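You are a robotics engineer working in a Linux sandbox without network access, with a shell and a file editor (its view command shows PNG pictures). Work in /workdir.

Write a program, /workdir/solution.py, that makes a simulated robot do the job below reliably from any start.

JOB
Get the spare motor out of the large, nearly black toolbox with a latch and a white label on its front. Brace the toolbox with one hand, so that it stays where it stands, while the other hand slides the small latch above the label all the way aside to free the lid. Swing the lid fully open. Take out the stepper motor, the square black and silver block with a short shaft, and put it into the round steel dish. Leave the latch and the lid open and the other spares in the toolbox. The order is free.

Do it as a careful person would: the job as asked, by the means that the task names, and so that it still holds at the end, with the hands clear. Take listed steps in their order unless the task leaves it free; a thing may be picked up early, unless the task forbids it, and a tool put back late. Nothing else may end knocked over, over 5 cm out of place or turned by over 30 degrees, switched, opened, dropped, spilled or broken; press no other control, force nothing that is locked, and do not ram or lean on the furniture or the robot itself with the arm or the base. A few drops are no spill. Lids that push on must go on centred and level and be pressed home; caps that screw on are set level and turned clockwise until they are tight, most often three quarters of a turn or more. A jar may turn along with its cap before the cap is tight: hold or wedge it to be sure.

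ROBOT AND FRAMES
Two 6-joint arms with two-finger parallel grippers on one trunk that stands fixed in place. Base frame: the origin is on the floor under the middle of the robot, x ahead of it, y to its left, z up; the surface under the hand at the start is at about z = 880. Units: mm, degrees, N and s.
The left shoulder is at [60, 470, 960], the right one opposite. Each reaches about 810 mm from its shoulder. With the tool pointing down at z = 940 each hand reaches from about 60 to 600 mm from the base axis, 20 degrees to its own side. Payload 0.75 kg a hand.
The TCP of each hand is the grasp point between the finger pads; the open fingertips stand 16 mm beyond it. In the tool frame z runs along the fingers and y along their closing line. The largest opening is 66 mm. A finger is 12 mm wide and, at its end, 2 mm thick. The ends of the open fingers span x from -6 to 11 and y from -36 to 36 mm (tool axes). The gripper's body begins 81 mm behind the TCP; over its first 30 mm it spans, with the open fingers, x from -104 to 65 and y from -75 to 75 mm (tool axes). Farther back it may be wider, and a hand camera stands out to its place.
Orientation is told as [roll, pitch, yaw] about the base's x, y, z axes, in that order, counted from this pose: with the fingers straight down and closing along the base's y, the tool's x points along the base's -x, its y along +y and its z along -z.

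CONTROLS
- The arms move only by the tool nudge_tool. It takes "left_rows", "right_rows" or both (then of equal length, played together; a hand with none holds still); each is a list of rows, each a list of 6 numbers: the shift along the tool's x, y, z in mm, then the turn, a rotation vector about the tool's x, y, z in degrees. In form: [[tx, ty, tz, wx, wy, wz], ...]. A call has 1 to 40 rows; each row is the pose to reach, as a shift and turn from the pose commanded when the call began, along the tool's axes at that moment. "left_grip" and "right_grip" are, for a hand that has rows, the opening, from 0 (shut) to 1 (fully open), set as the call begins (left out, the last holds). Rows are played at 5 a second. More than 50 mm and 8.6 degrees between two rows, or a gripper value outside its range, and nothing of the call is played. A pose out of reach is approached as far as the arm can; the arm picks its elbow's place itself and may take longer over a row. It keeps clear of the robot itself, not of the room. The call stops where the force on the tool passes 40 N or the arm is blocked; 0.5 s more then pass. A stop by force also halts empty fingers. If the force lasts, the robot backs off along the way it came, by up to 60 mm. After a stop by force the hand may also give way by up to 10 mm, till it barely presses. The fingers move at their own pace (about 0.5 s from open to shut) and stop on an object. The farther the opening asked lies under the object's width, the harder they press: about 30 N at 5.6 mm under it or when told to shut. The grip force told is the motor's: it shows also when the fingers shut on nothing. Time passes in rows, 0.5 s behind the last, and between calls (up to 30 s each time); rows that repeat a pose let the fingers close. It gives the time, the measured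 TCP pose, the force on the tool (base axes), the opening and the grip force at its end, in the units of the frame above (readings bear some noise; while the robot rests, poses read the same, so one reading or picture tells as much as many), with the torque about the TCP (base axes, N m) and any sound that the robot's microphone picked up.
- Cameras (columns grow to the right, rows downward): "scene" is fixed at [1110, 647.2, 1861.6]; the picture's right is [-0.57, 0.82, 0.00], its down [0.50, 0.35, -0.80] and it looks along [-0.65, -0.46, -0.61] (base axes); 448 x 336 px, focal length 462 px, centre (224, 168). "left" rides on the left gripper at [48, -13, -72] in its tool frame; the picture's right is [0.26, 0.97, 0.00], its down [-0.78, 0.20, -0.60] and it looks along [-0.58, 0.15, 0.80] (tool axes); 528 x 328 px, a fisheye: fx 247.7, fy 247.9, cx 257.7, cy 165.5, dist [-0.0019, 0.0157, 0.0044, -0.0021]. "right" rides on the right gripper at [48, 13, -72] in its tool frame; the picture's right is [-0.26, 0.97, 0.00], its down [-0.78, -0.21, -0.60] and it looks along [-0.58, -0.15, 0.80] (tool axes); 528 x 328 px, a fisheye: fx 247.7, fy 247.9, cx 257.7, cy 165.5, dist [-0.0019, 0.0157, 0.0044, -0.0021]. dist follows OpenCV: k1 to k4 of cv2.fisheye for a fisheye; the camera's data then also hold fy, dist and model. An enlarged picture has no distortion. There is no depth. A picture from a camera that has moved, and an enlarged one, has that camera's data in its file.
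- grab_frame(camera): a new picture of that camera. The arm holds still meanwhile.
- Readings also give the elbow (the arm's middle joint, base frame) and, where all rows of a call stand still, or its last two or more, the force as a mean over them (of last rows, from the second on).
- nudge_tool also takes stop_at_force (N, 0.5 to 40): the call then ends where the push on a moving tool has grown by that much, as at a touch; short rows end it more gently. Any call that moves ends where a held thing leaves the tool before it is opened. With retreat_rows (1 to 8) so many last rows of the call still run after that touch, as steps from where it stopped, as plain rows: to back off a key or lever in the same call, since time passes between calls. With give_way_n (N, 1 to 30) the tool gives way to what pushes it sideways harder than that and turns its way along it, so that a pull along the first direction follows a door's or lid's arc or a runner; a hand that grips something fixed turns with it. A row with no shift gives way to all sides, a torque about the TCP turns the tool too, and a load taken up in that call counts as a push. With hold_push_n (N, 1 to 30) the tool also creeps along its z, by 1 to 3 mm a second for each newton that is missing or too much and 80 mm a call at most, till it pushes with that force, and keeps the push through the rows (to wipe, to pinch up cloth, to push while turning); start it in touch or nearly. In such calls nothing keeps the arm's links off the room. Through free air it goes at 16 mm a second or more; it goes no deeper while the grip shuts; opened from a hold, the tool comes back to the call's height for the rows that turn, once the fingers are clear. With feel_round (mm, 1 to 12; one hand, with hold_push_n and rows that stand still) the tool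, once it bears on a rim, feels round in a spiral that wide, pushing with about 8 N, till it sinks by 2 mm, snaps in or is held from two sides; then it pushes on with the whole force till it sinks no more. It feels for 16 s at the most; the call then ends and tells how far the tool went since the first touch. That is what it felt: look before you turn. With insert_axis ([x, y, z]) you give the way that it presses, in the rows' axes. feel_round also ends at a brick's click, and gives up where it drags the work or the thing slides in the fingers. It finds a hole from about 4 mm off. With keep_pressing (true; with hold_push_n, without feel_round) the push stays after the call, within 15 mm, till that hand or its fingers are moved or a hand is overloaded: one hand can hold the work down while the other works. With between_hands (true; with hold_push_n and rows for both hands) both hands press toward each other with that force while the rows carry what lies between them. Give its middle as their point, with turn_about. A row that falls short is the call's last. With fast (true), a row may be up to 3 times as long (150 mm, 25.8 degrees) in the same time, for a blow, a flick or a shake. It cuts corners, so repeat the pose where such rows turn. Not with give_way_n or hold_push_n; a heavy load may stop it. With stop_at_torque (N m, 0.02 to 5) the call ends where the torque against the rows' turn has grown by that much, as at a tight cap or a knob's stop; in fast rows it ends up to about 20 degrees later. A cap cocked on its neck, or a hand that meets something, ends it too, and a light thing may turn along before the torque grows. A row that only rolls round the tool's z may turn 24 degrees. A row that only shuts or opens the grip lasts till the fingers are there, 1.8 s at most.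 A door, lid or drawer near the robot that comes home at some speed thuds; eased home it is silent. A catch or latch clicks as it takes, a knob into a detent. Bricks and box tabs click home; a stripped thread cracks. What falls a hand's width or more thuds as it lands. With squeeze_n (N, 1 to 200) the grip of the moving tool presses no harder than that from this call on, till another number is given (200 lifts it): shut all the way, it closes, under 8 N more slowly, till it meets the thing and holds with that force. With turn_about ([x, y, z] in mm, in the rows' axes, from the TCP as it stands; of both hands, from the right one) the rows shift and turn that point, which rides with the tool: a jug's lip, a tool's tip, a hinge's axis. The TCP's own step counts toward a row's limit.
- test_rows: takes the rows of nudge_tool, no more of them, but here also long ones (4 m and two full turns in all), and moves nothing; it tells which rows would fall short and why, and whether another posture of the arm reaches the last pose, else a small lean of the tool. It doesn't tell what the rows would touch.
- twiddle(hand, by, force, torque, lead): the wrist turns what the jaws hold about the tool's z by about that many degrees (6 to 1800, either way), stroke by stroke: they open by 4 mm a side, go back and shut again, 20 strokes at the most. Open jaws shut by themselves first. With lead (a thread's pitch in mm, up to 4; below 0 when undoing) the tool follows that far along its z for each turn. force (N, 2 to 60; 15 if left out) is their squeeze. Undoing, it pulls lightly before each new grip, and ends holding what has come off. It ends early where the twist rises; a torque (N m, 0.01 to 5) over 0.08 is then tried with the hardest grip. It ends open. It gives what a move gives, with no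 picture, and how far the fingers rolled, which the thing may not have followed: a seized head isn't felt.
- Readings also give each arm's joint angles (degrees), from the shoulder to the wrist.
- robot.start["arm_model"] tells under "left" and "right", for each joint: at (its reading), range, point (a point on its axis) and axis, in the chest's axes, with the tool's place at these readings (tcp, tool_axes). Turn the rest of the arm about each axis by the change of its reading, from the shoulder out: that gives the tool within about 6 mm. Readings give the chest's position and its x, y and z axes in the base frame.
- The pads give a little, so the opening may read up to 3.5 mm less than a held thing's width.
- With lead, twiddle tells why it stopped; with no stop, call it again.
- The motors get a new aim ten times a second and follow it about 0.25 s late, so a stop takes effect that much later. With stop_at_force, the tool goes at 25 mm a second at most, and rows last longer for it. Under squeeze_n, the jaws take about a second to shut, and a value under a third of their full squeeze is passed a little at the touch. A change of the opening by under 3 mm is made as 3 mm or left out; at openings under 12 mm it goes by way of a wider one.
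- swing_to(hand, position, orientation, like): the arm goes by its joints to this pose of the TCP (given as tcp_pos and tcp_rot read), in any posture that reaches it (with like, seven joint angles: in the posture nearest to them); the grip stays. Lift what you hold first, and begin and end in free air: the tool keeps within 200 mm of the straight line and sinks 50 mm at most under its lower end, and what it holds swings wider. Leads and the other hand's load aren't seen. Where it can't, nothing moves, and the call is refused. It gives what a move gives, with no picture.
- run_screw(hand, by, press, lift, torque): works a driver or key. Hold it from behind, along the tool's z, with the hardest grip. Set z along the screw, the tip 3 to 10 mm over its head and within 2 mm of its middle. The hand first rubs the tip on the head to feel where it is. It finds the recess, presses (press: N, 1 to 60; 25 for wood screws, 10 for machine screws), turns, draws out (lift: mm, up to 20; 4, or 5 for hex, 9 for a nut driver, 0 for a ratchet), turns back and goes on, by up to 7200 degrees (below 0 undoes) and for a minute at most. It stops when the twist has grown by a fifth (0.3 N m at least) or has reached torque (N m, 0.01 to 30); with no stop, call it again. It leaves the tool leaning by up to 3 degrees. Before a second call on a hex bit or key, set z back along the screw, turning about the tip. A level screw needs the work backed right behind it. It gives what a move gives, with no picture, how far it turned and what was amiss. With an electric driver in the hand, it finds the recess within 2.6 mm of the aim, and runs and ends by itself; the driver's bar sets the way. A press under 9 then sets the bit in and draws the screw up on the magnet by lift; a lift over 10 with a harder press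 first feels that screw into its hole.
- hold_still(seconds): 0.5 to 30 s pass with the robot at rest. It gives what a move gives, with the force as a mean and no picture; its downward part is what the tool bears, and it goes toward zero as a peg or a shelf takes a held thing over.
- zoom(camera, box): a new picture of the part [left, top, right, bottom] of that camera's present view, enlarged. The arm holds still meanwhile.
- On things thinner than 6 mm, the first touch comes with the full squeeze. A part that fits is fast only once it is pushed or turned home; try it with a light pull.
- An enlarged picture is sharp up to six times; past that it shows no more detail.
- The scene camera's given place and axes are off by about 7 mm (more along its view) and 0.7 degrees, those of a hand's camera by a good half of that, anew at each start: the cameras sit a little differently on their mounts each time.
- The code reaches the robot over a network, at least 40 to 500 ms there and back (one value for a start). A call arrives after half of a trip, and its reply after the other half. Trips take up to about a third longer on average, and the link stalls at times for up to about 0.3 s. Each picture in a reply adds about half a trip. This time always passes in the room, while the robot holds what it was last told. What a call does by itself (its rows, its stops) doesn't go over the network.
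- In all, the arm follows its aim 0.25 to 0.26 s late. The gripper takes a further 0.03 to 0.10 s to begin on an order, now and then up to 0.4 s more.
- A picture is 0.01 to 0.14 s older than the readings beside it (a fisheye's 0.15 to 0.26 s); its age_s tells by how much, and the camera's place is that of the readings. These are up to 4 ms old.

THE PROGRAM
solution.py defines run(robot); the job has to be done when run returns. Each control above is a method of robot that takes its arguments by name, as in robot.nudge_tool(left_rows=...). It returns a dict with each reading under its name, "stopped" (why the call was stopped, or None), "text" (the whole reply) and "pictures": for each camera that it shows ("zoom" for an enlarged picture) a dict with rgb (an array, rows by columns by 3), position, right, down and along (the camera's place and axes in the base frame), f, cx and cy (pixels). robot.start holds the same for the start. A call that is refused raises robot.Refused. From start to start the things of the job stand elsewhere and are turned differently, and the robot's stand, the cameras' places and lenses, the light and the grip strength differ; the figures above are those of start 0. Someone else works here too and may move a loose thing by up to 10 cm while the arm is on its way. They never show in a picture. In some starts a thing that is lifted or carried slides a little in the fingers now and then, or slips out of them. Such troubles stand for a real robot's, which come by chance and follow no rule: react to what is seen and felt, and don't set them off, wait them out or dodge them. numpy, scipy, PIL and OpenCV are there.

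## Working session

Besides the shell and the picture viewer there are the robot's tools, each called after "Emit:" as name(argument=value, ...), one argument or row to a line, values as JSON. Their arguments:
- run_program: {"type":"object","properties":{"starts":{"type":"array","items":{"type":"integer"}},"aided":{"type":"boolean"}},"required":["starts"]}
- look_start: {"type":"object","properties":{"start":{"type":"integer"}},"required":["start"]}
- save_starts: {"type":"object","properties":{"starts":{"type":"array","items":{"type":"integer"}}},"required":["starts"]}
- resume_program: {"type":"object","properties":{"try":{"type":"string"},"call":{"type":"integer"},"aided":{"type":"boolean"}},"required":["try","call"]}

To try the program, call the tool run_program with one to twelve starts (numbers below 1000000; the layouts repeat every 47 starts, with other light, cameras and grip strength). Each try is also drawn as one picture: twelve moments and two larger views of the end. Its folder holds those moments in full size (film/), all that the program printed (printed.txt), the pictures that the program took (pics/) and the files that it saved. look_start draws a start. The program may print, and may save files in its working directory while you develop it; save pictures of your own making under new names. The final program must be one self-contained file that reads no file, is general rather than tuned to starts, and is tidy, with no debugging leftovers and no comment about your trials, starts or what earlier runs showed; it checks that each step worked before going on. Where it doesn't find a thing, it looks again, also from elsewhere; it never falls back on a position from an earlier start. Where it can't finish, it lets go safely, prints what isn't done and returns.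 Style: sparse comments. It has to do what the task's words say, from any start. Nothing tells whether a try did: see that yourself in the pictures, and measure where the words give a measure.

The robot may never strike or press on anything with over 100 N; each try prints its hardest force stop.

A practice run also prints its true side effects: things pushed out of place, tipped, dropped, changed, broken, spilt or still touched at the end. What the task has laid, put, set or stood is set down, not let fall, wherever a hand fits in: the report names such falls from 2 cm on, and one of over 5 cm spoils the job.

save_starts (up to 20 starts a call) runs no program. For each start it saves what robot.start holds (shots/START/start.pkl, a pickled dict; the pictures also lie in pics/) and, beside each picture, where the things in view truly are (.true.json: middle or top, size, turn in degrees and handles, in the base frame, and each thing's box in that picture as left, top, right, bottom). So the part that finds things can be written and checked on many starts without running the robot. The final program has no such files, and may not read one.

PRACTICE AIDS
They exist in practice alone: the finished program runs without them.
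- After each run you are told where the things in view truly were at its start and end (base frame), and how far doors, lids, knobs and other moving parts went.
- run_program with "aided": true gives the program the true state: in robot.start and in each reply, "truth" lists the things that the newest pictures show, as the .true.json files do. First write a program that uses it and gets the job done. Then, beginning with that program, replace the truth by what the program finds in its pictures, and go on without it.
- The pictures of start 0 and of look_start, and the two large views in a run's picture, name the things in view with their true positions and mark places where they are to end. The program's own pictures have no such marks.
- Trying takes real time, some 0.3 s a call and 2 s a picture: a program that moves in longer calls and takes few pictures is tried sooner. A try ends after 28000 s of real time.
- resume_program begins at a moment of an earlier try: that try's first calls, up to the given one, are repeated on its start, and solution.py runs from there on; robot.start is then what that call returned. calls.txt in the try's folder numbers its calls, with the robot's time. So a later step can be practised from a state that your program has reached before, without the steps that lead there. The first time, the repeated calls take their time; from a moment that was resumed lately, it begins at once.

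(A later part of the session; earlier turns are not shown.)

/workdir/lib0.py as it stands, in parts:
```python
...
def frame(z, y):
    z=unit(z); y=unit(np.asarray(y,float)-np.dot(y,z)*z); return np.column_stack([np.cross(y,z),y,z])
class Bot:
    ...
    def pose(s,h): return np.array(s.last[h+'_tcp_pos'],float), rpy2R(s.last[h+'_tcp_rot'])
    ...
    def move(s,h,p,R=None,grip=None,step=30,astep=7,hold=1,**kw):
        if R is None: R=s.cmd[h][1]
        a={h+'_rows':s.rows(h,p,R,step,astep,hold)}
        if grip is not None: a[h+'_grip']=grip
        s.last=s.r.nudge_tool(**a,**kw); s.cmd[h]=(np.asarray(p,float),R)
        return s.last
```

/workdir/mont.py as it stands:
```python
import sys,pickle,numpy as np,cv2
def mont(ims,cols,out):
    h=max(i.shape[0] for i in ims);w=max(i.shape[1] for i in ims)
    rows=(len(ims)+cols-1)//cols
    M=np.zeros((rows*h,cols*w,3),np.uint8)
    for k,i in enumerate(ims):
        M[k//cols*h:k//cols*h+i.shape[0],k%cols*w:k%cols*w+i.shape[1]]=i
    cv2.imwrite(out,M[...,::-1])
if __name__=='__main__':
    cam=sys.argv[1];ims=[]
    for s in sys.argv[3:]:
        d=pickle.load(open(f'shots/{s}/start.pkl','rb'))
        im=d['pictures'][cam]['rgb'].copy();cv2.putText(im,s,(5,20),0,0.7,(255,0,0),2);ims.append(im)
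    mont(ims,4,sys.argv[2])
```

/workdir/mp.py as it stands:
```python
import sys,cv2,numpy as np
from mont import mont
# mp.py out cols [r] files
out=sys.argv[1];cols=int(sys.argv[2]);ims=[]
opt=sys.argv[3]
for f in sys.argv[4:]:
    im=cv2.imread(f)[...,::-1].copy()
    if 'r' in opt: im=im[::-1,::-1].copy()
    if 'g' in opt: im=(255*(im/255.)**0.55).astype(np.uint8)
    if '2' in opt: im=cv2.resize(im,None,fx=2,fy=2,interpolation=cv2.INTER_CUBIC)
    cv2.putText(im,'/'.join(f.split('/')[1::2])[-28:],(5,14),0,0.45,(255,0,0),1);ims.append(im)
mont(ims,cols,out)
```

View /workdir/v/a.png

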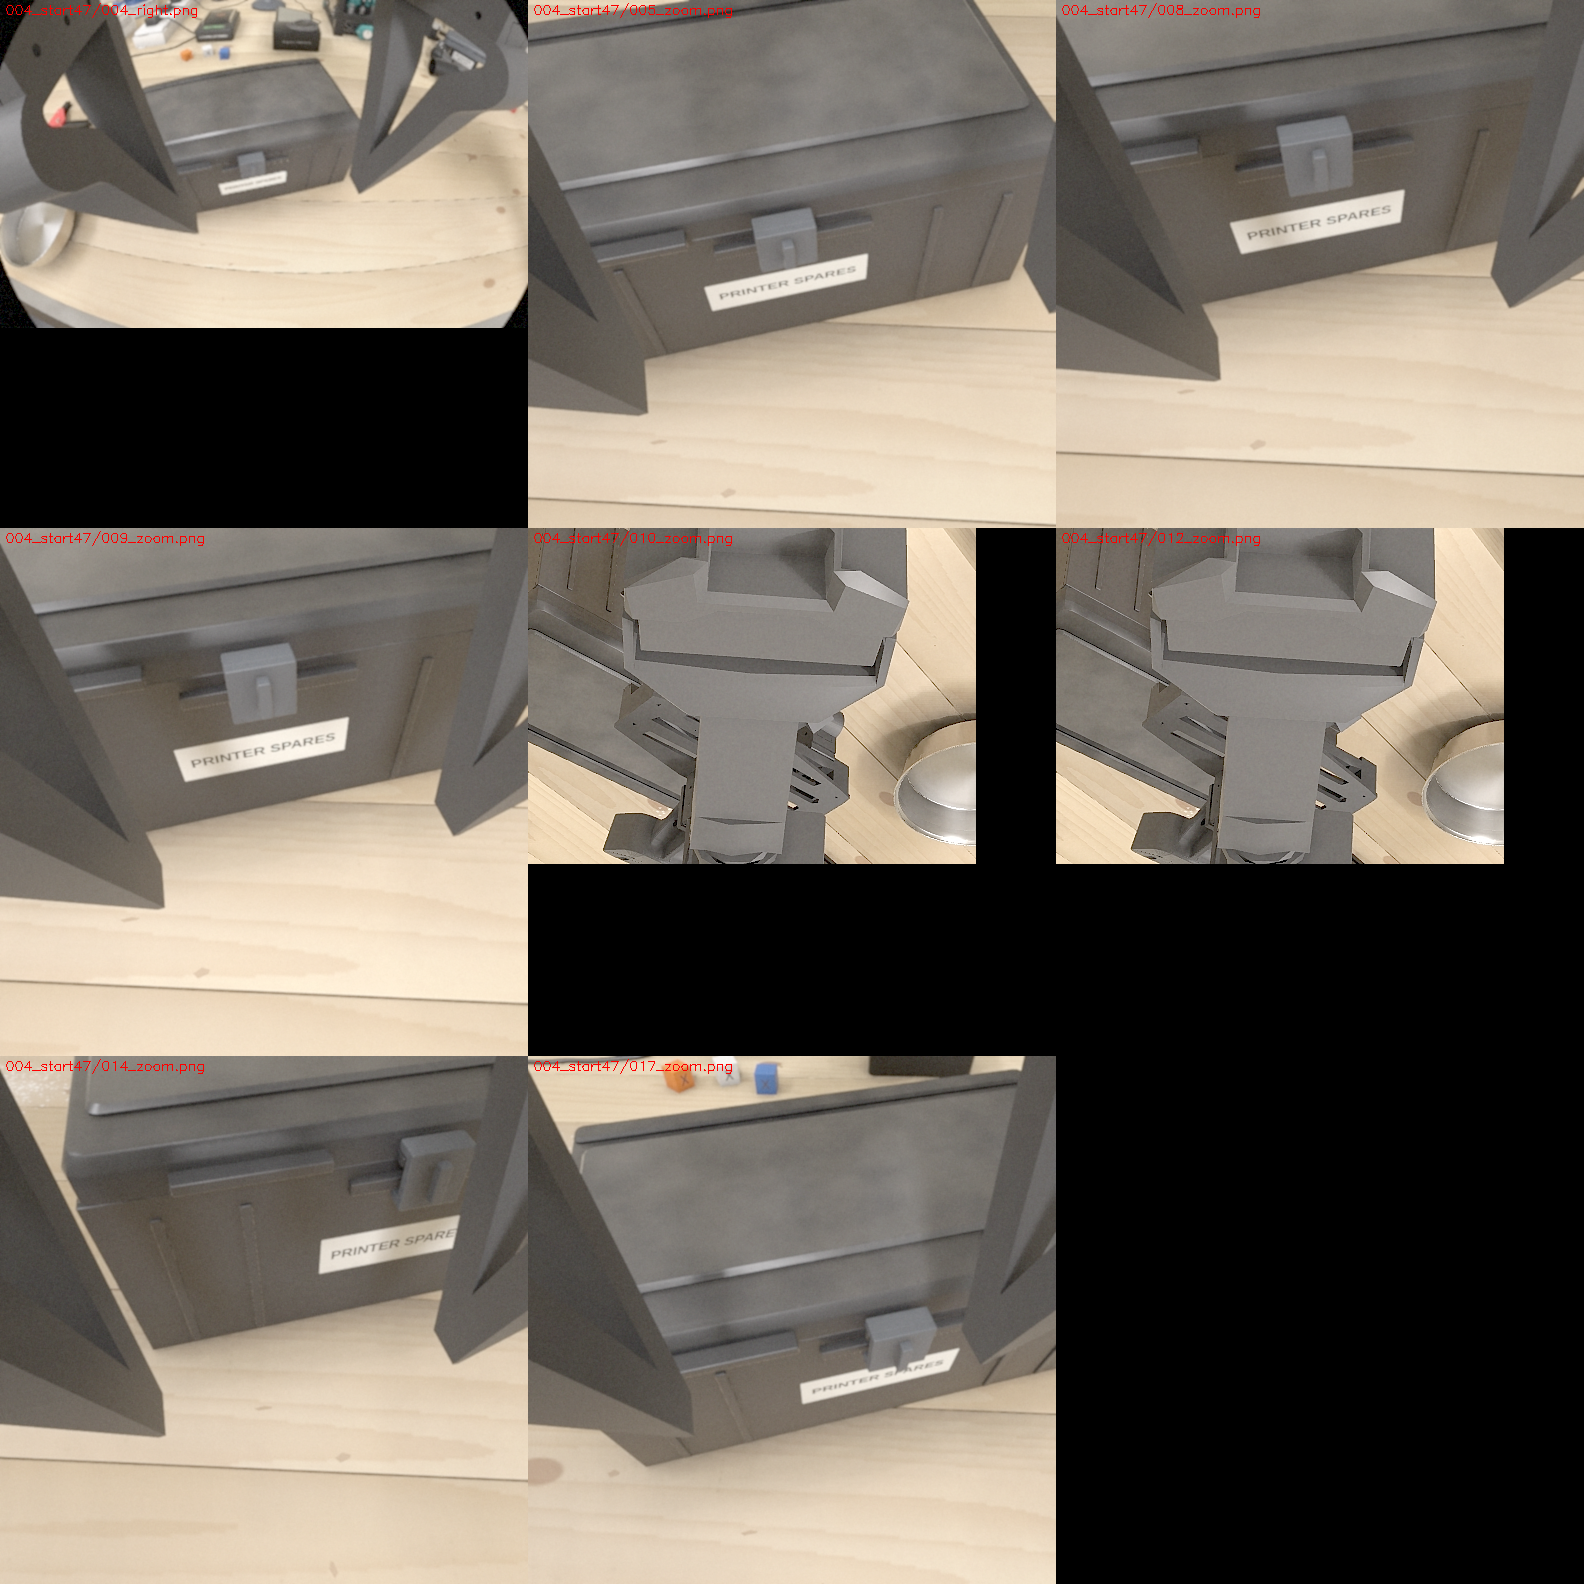

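```bash
cd /workdir; cat > truthlib.py <<'E'
import json,pickle,numpy as np
def truth(s):
    T={}
    for c in ['scene','left','right']:
        for t in json.load(open(f'/workdir/shots/{s}/pics/000_{c}.true.json'))['things']: T[t['name']]=t
    return T
def start(s): return pickle.load(open(f'/workdir/shots/{s}/start.pkl','rb'))
E
python3 - <<'E'
from truthlib import *
A=[];others={}
for s in range(47):
    T=truth(s);c=T['spares case'];C=np.array(c['centre']);a=np.radians(c['yaw'])
    R=np.array([[np.cos(a),-np.sin(a),0],[np.sin(a),np.cos(a),0],[0,0,1]])
    f=lambda p:R.T@(np.array(p)-C)
    D=np.array(T['steel parts dish']['centre'])
    if 'spares case latch' in T:
        l=T['spares case latch'];li=T['spares case lid']
        A.append(np.r_[f(l['centre']),f(l['handles'][0]),f(li['centre']),f(li['handles'][0]),f(li['pivot'])])
    SL=np.array([60,470,924]);SR=np.array([60,-470,924])
    n=lambda v:int(np.linalg.norm(v[:2]))
    cor=[C+R@[x,y,0] for x in(-115,115) for y in(-67,67)]
    lat=C+R@[0,-76,0]
    print(s,c['yaw'],'boxL',n(C-SL),'boxR',n(C-SR),'cornerL',min(n(k-SL) for k in cor),'cornerR',min(n(k-SR) for k in cor),'latL',n(lat-SL),'latR',n(lat-SR),'dishL',n(D-SL),'dishR',n(D-SR),'dish in box',f(D).round()[:2],'SL',f(SL).round()[:2],'SR',f(SR).round()[:2], 'jar',T.get('glass wash jar',{}).get('centre'),T.get('frame corner',{}).get('centre'))
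print(np.mean(A,0).reshape(-1,3).round(2),np.std(A,0).reshape(-1,3).round(2))
E
```

```text
0 -74.0 boxL 674 boxR 555 cornerL 544 cornerR 446 latL 653 latR 490 dishL 364 dishR 731 dish in box [-318.  -48.] SL [-635. -228.] SR [ 268. -487.] jar [540.0, 520.0, 925.0] [551.0, 289.0, 889.0]
1 0.0 boxL 736 boxR 576 cornerL 615 cornerR 445 latL 798 latR 532 dishL 486 dishR 798 dish in box [-39. 325.] SL [-452.  582.] SR [-452. -358.] jar [540.0, 470.0, 925.0] [607.0, 300.0, 889.0]
2 19.0 boxL 649 boxR 560 cornerL 559 cornerR 427 latL 722 latR 528 dishL 353 dishR 707 dish in box [-59. 292.] SL [-187.  622.] SR [-493. -267.] jar [540.0, 470.0, 925.0] [440.0, 300.0, 889.0]
3 -42.0 boxL 785 boxR 625 cornerL 665 cornerR 541 latL 798 latR 552 dishL 429 dishR 803 dish in box [-358.  169.] SL [-780.   91.] SR [-151. -607.] jar [590.0, 520.0, 925.0] None
4 -72.0 boxL 628 boxR 504 cornerL 504 cornerR 389 latL 617 latR 443 dishL 365 dishR 743 dish in box [-297.   49.] SL [-615. -130.] SR [ 279. -421.] jar [540.0, 420.0, 925.0] [583.0, 250.0, 889.0]
5 -99.0 boxL 732 boxR 617 cornerL 608 cornerR 488 latL 675 latR 569 dishL 443 dishR 767 dish in box [-268. -167.] SL [-470. -561.] SR [ 458. -414.] jar [590.0, 470.0, 925.0] None
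6 -44.0 boxL 768 boxR 544 cornerL 645 cornerR 467 latL 786 latR 469 dishL 468 dishR 651 dish in box [-290.   90.] SL [-756.  142.] SR [-103. -534.] jar [590.0, 520.0, 925.0] [601.0, 283.0, 889.0]
7 -131.0 boxL 610 boxR 509 cornerL 516 cornerR 394 latL 539 latR 521 dishL 329 dishR 780 dish in box [-217. -247.] SL [-201. -576.] SR [508.  40.] jar [540.0, 520.0, 925.0] [551.0, 229.0, 889.0]
8 -92.0 boxL 646 boxR 590 cornerL 515 cornerR 459 latL 600 latR 543 dishL 493 dishR 880 dish in box [-322.   45.] SL [-493. -418.] SR [ 447. -386.] jar [540.0, 470.0, 925.0] None
9 -91.0 boxL 710 boxR 581 cornerL 579 cornerR 456 latL 665 latR 527 dishL 439 dishR 873 dish in box [-391.  -40.] SL [-551. -449.] SR [ 389. -432.] jar [590.0, 570.0, 925.0] [654.0, 400.0, 889.0]
10 -103.0 boxL 738 boxR 558 cornerL 614 cornerR 427 latL 682 latR 514 dishL 416 dishR 974 dish in box [-517. -146.] SL [-480. -561.] SR [ 436. -350.] jar [590.0, 570.0, 925.0] [635.0, 400.0, 889.0]
11 -65.0 boxL 732 boxR 466 cornerL 616 cornerR 383 latL 731 latR 393 dishL 432 dishR 828 dish in box [-385.  206.] SL [-731.  -53.] SR [ 121. -450.] jar [590.0, 670.0, 925.0] [601.0, 313.0, 889.0]
12 -87.0 boxL 571 boxR 534 cornerL 438 cornerR 402 latL 540 latR 493 dishL 328 dishR 851 dish in box [-349.   23.] SL [-507. -265.] SR [ 432. -314.] jar [590.0, 470.0, 925.0] [534.0, 300.0, 889.0]
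13 -65.0 boxL 723 boxR 505 cornerL 602 cornerR 421 latL 717 latR 432 dishL 405 dishR 699 dish in box [-332.   34.] SL [-717.  -90.] SR [ 135. -488.] jar [540.0, 520.0, 925.0] [551.0, 207.0, 889.0]
14 -68.0 boxL 711 boxR 570 cornerL 583 cornerR 477 latL 695 latR 499 dishL 447 dishR 817 dish in box [-336.   90.] SL [-686. -188.] SR [ 185. -540.] jar [540.0, 520.0, 925.0] [648.0, 350.0, 889.0]
15 -114.0 boxL 642 boxR 503 cornerL 523 cornerR 375 latL 582 latR 487 dishL 426 dishR 721 dish in box [-238. -118.] SL [-375. -522.] SR [ 483. -139.] jar [540.0, 420.0, 925.0] [551.0, 304.0, 889.0]
16 -70.0 boxL 712 boxR 428 cornerL 593 cornerR 329 latL 708 latR 360 dishL 503 dishR 720 dish in box [-269.  176.] SL [-709.  -70.] SR [ 175. -391.] jar [540.0, 420.0, 925.0] [581.0, 250.0, 889.0]
17 -145.0 boxL 640 boxR 593 cornerL 577 cornerR 468 latL 564 latR 614 dishL 401 dishR 782 dish in box [ -98. -262.] SL [  39. -639.] SR [579. 131.] jar [540.0, 520.0, 925.0] [551.0, 254.0, 889.0]
18 -58.0 boxL 767 boxR 626 cornerL 645 cornerR 563 latL 759 latR 550 dishL 475 dishR 834 dish in box [-347.  114.] SL [-757. -127.] SR [  40. -625.] jar [540.0, 470.0, 925.0] None
19 -134.0 boxL 651 boxR 448 cornerL 554 cornerR 332 latL 581 latR 461 dishL 512 dishR 721 dish in box [-261.  -98.] SL [-230. -610.] SR [446.  43.] jar [540.0, 570.0, 925.0] [551.0, 328.0, 889.0]
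20 -167.0 boxL 601 boxR 526 cornerL 509 cornerR 396 latL 529 latR 579 dishL 400 dishR 695 dish in box [  -6. -221.] SL [ 187. -572.] SR [399. 344.] jar [540.0, 620.0, 925.0] [551.0, 260.0, 889.0]
21 172.0 boxL 597 boxR 585 cornerL 470 cornerR 474 latL 546 latR 652 dishL 314 dishR 779 dish in box [ 154. -260.] SL [ 422. -423.] SR [291. 507.] jar [540.0, 570.0, 925.0] [551.0, 257.0, 889.0]
22 -105.0 boxL 660 boxR 558 cornerL 537 cornerR 425 latL 603 latR 526 dishL 426 dishR 730 dish in box [-227. -130.] SL [-418. -512.] SR [ 490. -268.] jar [590.0, 520.0, 925.0] [601.0, 291.0, 889.0]
23 -91.0 boxL 683 boxR 533 cornerL 551 cornerR 406 latL 643 latR 483 dishL 428 dishR 786 dish in box [-327.  -32.] SL [-560. -392.] SR [ 380. -375.] jar [540.0, 470.0, 925.0] [615.0, 300.0, 889.0]
24 -136.0 boxL 701 boxR 481 cornerL 615 cornerR 372 latL 627 latR 487 dishL 361 dishR 896 dish in box [-341. -360.] SL [-171. -680.] SR [482.  -4.] jar [590.0, 570.0, 925.0] [601.0, 335.0, 889.0]
25 10.0 boxL 673 boxR 541 cornerL 569 cornerR 409 latL 743 latR 501 dishL 445 dishR 655 dish in box [-63. 222.] SL [-279.  613.] SR [-442. -313.] jar [540.0, 570.0, 925.0] [551.0, 247.0, 889.0]
26 -43.0 boxL 771 boxR 602 cornerL 651 cornerR 522 latL 785 latR 528 dishL 360 dishR 788 dish in box [-409.  147.] SL [-766.   98.] SR [-125. -589.] jar [540.0, 520.0, 925.0] [551.0, 304.0, 889.0]
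27 -156.0 boxL 574 boxR 615 cornerL 488 cornerR 482 latL 501 latR 656 dishL 360 dishR 833 dish in box [ -69. -269.] SL [ 152. -554.] SR [534. 305.] jar None [551.0, 359.0, 889.0]
28 -71.0 boxL 710 boxR 474 cornerL 587 cornerR 375 latL 700 latR 405 dishL 316 dishR 779 dish in box [-430.   38.] SL [-699. -128.] SR [ 190. -434.] jar [540.0, 570.0, 925.0] [479.0, 400.0, 889.0]
29 -58.0 boxL 682 boxR 523 cornerL 570 cornerR 444 latL 685 latR 450 dishL 386 dishR 777 dish in box [-324.  131.] SL [-683.  -13.] SR [ 114. -511.] jar [540.0, 570.0, 925.0] [466.0, 400.0, 889.0]
30 -95.0 boxL 686 boxR 449 cornerL 553 cornerR 318 latL 649 latR 407 dishL 529 dishR 677 dish in box [-243.   44.] SL [-584. -361.] SR [ 353. -279.] jar [590.0, 520.0, 925.0] None
31 -34.0 boxL 756 boxR 557 cornerL 626 cornerR 464 latL 785 latR 486 dishL 426 dishR 682 dish in box [-300.  148.] SL [-713.  254.] SR [-187. -525.] jar [590.0, 470.0, 925.0] [512.0, 300.0, 889.0]
32 -28.0 boxL 758 boxR 535 cornerL 626 cornerR 431 latL 796 latR 467 dishL 419 dishR 714 dish in box [-272.  232.] SL [-674.  348.] SR [-233. -482.] jar [540.0, 570.0, 925.0] [551.0, 303.0, 889.0]
33 -53.0 boxL 785 boxR 541 cornerL 671 cornerR 480 latL 791 latR 465 dishL 422 dishR 644 dish in box [-363.   14.] SL [-785.   25.] SR [ -34. -540.] jar [540.0, 520.0, 925.0] [551.0, 292.0, 889.0]
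34 -121.0 boxL 691 boxR 612 cornerL 598 cornerR 484 latL 619 latR 595 dishL 413 dishR 902 dish in box [-311. -253.] SL [-218. -656.] SR [ 587. -172.] jar [540.0, 520.0, 925.0] [647.0, 350.0, 889.0]
35 -69.0 boxL 596 boxR 578 cornerL 468 cornerR 465 latL 580 latR 515 dishL 377 dishR 764 dish in box [-250.   36.] SL [-575. -156.] SR [ 302. -493.] jar None None
36 -81.0 boxL 704 boxR 455 cornerL 575 cornerR 339 latL 684 latR 395 dishL 403 dishR 730 dish in box [-352.   24.] SL [-668. -226.] SR [ 261. -373.] jar [540.0, 520.0, 925.0] None
37 -53.0 boxL 648 boxR 568 cornerL 536 cornerR 492 latL 653 latR 493 dishL 386 dishR 897 dish in box [-331.  227.] SL [-649.    7.] SR [ 102. -559.] jar [540.0, 520.0, 925.0] None
38 30.0 boxL 673 boxR 700 cornerL 580 cornerR 573 latL 746 latR 685 dishL 436 dishR 621 dish in box [-186.  204.] SL [-209.  640.] SR [-679. -174.] jar [540.0, 470.0, 925.0] [506.0, 300.0, 889.0]
39 180.0 boxL 557 boxR 631 cornerL 433 cornerR 513 latL 502 latR 695 dishL 315 dishR 827 dish in box [  91. -264.] SL [ 363. -423.] SR [363. 517.] jar None [551.0, 350.0, 889.0]
40 -146.0 boxL 586 boxR 550 cornerL 530 cornerR 419 latL 510 latR 581 dishL 379 dishR 716 dish in box [ -75. -213.] SL [ -10. -587.] SR [516. 192.] jar None None
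41 -172.0 boxL 520 boxR 622 cornerL 410 cornerR 500 latL 457 latR 683 dishL 288 dishR 827 dish in box [  41. -266.] SL [ 264. -449.] SR [395. 482.] jar None [481.0, 350.0, 889.0]
42 -154.0 boxL 613 boxR 569 cornerL 538 cornerR 437 latL 539 latR 605 dishL 517 dishR 781 dish in box [-156. -158.] SL [ 104. -605.] SR [516. 240.] jar None None
43 24.0 boxL 856 boxR 567 cornerL 772 cornerR 454 latL 930 latR 569 dishL 546 dishR 629 dish in box [-33. 311.] SL [-185.  836.] SR [-567.  -22.] jar [540.0, 520.0, 925.0] [551.0, 228.0, 889.0]
44 -62.0 boxL 760 boxR 605 cornerL 635 cornerR 533 latL 748 latR 530 dishL 486 dishR 800 dish in box [-325.   88.] SL [-744. -158.] SR [  86. -599.] jar [590.0, 570.0, 925.0] [565.0, 400.0, 889.0]
45 5.0 boxL 608 boxR 558 cornerL 498 cornerR 433 latL 675 latR 506 dishL 294 dishR 836 dish in box [-58. 363.] SL [-301.  529.] SR [-383. -407.] jar [540.0, 470.0, 925.0] [480.0, 300.0, 889.0]
46 -64.0 boxL 776 boxR 636 cornerL 648 cornerR 562 latL 758 latR 562 dishL 483 dishR 690 dish in box [-289.  -58.] SL [-746. -217.] SR [  99. -629.] jar [590.0, 470.0, 925.0] [644.0, 300.0, 889.0]
[[-2.000e-02 -7.094e+01  4.100e+01]
 [-8.000e-02 -7.600e+01  4.100e+01]
 [-1.500e-01  2.480e+00  5.300e+01]
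 [-6.002e+01 -6.795e+01  5.000e+01]
 [-7.000e-02  6.961e+01  4.400e+01]] [[0.61 0.36 0.  ]
 [0.62 0.39 0.  ]
 [0.42 0.39 0.  ]
 [0.55 0.44 0.  ]
 [0.55 0.39 0.  ]]
```

```bash
cd /workdir; cat > ex2.py <<'E'
def run(robot):
    b=Bot(robot)
    T={t['name']:t for t in robot.start['truth']}
    c=T['spares case']; C=np.array(c['centre'])-[0,0,44]; a=np.radians(c['yaw'])
    B=Rot.from_euler('z',a).as_matrix()
    h='right'
    def ori(az,dn):
        az=np.radians(az);dn=np.radians(dn)
        z=np.array([-np.sin(az)*np.cos(dn),np.cos(az)*np.cos(dn),-np.sin(dn)]); y=np.array([-np.cos(az),-np.sin(az),0])
        return B@frame(z,y)
    def go(p,az,dn,**k):
        r=b.move(h,C+B@np.array(p,float),ori(az,dn),**k); print(p,az,dn,r['stopped'],(b.pose(h)[0]-b.cmd[h][0]).round(1),r[h+'_joint angles'],r[h+'_ft_force'])
    def z(box):
        r=robot.zoom(camera=h,box=box);p=r['pictures']['zoom'];print(box,p['rgb'].shape,p['f'],p['cx'],p['cy'])
    go([0,-200,200],0,90); robot.grab_frame(camera=h); z([100,10,420,320]); z([0,0,528,328]); z([170,100,350,280])
    go([0,-160,110],0,60); robot.grab_frame(camera=h); z([100,10,420,320]); z([200,80,320,200])
    go([0,-110,90],0,45); robot.grab_frame(camera=h); z([100,10,420,320]); z([200,90,320,210])
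    go([-55,-110,95],0,45); z([180,70,340,230])
    go([-30,-110,95],35,45); z([180,70,340,230])
    go([20,-110,95],55,45); z([180,70,340,230])
    go([-30,-120,95],-25,50); z([180,70,340,230])
    go([-20,-100,150],0,90); z([180,70,340,230])
    go([-20,-40,170],0,105); z([180,70,340,230]); z([100,10,420,320])
    go([-20,-20,170],0,120); z([180,70,340,230]); z([100,10,420,320])
    go([150,-60,170],60,90); z([100,10,420,320])
    go([190,0,130],70,65); z([100,10,420,320])
    go([150,-100,200],30,90,grip=0,hold=4); robot.grab_frame(camera=h);z([100,10,420,320]); z([210,80,310,180])
E
cat lib0.py ex2.py > solution.py
```

```text
(no output)
```

Emit:
run_program(
  starts=[0],
  aided=true,
)

```text
start 0: the program ran to its end; ended at 37 s after 37 calls; force stops 0; side effects: none; picture: runs/005_start0/film.png
truly, at the start (base frame, mm): spares case middle [454.0, -78.0, 924.0], turned -74.0 degrees; spares case latch middle [386.0, -98.0, 965.0], slid to 0.0 (shut 0.0, open 26.0); spares case lid middle [456.0, -77.0, 977.0], turned to -0.0 degrees (shut 0.0, open 96.0); steel parts dish middle [320.0, 214.0, 901.0], turned -56.0 degrees; glass wash jar middle [540.0, 520.0, 925.0], turned -90.0 degrees; frame corner middle [551.0, 289.0, 889.0], turned -90.0 degrees; wire brush middle [540.0, 740.0, 900.0], turned -87.0 degrees
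truly, at the end (base frame, mm): spares case middle [454.0, -78.0, 924.0], turned -74.0 degrees; spares case latch middle [386.0, -99.0, 965.0], slid to 0.0 (shut 0.0, open 26.0); spares case lid middle [457.0, -78.0, 977.0], turned to -0.0 degrees (shut 0.0, open 96.0); steel parts dish middle [320.0, 214.0, 901.0], turned -56.0 degrees; glass wash jar middle [540.0, 520.0, 925.0], turned -90.0 degrees; frame corner middle [551.0, 289.0, 889.0], turned -90.0 degrees; printer door middle [743.0, -421.0, 1053.0], turned to 57.1 degrees (shut 0.0, open 100.0); wire brush middle [540.0, 740.0, 900.0], turned -87.0 degrees
truly, parts that move: spares case latch slides from 0 (shut) to 26 (open) mm: 0 at the start, 0 to 0 on the way, 0 at the end; spares case lid turns from 0 (shut) to 96 (open) degrees: -0 at the start, -0 to -0 on the way, -0 at the end; frame corner screw turns from 0 (shut) to 1440 (open) degrees: -0 at the start, -0 to -0 on the way, -0 at the end; printer door turns from 0 (shut) to 100 (open) degrees: 57.1 at the start, 57.1 to 57.1 on the way, 57.1 at the end; side camera turns from -40 (shut) to 40 (open) degrees: -0 at the start, -0 to -0 on the way, -0 at the end
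[0, -200, 200] 0 90 None [-1.6 -4.2 -1.9] [59.2, 6.2, 0.0, 78.8, -0.4, 95.6, 43.0] [-6.9, -12.7, -6.1]
[100, 10, 420, 320] (528, 528, 3) 296.9 258.5 265.0
[0, 0, 528, 328] (528, 528, 3) 123.1 263.8 263.8
[170, 100, 350, 280] (528, 528, 3) 642.2 256.4 186.7
[0, -160, 110] 0 60 None [  1.4  -1.1 -10.9] [65.6, 3.0, 0.0, 107.0, -28.1, 54.9, 62.7] [6.3, 14.9, 1.5]
[100, 10, 420, 320] (528, 528, 3) 296.9 258.5 265.0
[200, 80, 320, 200] (528, 528, 3) 1024.2 253.3 378.7
[0, -110, 90] 0 45 None [ 1.5 -0.3  2.9] [64.8, 6.3, 0.0, 111.2, -52.8, 42.8, 82.7] [-0.2, 1.6, 6.0]
[100, 10, 420, 320] (528, 528, 3) 296.9 258.5 265.0
[200, 90, 320, 210] (528, 528, 3) 1034.5 253.2 334.2
[-55, -110, 95] 0 45 None [ 2.1 -4.2 -3.6] [69.7, 13.2, 0.0, 101.7, -51.0, 48.1, 82.9] [-4.1, -13.5, -0.5]
[180, 70, 340, 230] (528, 528, 3) 747.6 255.7 318.1
[-30, -110, 95] 35 45 None [  0.9   0.1 -14.2] [55.8, 4.6, 0.0, 114.9, -12.4, 17.8, 14.8] [6.5, 12.7, -1.7]
[180, 70, 340, 230] (528, 528, 3) 747.6 255.7 318.1
[20, -110, 95] 55 45 None [  3.3   0.2 -11.6] [40.0, 2.1, 0.0, 117.8, 46.8, 29.4, -66.4] [9.2, 9.3, -2.0]
[180, 70, 340, 230] (528, 528, 3) 747.6 255.7 318.1
[-30, -120, 95] -25 50 None [ 1.3 -2.8 -1.5] [70.5, 17.9, 0.0, 92.0, -43.3, 68.7, 94.8] [-4.3, -14.8, -1.8]
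[180, 70, 340, 230] (528, 528, 3) 747.6 255.7 318.1
[-20, -100, 150] 0 90 None [ 0.2 -1.1 -1.4] [52.9, 25.6, 0.0, 59.9, -0.9, 94.7, 36.9] [-13.0, -16.4, -7.2]
[180, 70, 340, 230] (528, 528, 3) 747.6 255.7 318.1
[-20, -40, 170] 0 105 None [-24.9  -6.2 -10.7] [48.9, 47.1, 0.0, 20.1, 4.6, 120.3, 35.0] [-13.1, -14.4, -7.4]
[180, 70, 340, 230] (528, 528, 3) 747.6 255.7 318.1
[100, 10, 420, 320] (528, 528, 3) 296.9 258.5 265.0
[-20, -20, 170] 0 120 None [-43.5 -12.  -10.8] [48.7, 50.5, 0.0, 13.5, 5.2, 124.1, 35.2] [-5.5, -5.5, -0.6]
[180, 70, 340, 230] (528, 528, 3) 747.6 255.7 318.1
[100, 10, 420, 320] (528, 528, 3) 296.9 258.5 265.0
[150, -60, 170] 60 90 None [-41.  -10.9 -31.8] [37.2, -2.4, 0.0, 103.1, -9.1, 62.0, -35.9] [11.6, 9.9, 3.3]
[100, 10, 420, 320] (528, 528, 3) 296.9 258.5 265.0
[190, 0, 130] 70 65 None [-35.7 -10.5  -0.6] [16.0, 2.5, 0.0, 104.3, 31.4, 48.5, -90.6] [-13.4, -3.3, -2.3]
[100, 10, 420, 320] (528, 528, 3) 296.9 258.5 265.0
[150, -100, 200] 30 90 None [-48.5 -15.  -51.4] [40.1, -11.3, 0.0, 110.6, -9.7, 63.7, -3.2] [2.6, 1.3, -7.8]
[100, 10, 420, 320] (528, 528, 3) 296.9 258.5 265.0
[210, 80, 310, 180] (528, 528, 3) 1238.5 251.4 453.1
```

```bash
cd /workdir; ls runs/005_start0/pics/*.png; python3 mp.py v/a.png 3 rg $(ls runs/005_start0/pics/*zoom.png | head -9);  python3 mp.py v/b.png 3 rg $(ls runs/005_start0/pics/*zoom.png | tail -n +10)
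```

```text
runs/005_start0/pics/000_left.png
runs/005_start0/pics/000_right.png
runs/005_start0/pics/000_scene.png
runs/005_start0/pics/002_right.png
runs/005_start0/pics/003_zoom.png
runs/005_start0/pics/004_zoom.png
runs/005_start0/pics/005_zoom.png
runs/005_start0/pics/008_right.png
runs/005_start0/pics/009_zoom.png
runs/005_start0/pics/010_zoom.png
runs/005_start0/pics/012_right.png
runs/005_start0/pics/013_zoom.png
runs/005_start0/pics/014_zoom.png
runs/005_start0/pics/017_zoom.png
runs/005_start0/pics/019_zoom.png
runs/005_start0/pics/021_zoom.png
runs/005_start0/pics/024_zoom.png
runs/005_start0/pics/026_zoom.png
runs/005_start0/pics/028_zoom.png
runs/005_start0/pics/029_zoom.png
runs/005_start0/pics/032_zoom.png
runs/005_start0/pics/033_zoom.png
runs/005_start0/pics/035_zoom.png
runs/005_start0/pics/038_zoom.png
runs/005_start0/pics/040_right.png
runs/005_start0/pics/041_zoom.png
runs/005_start0/pics/042_zoom.png
```

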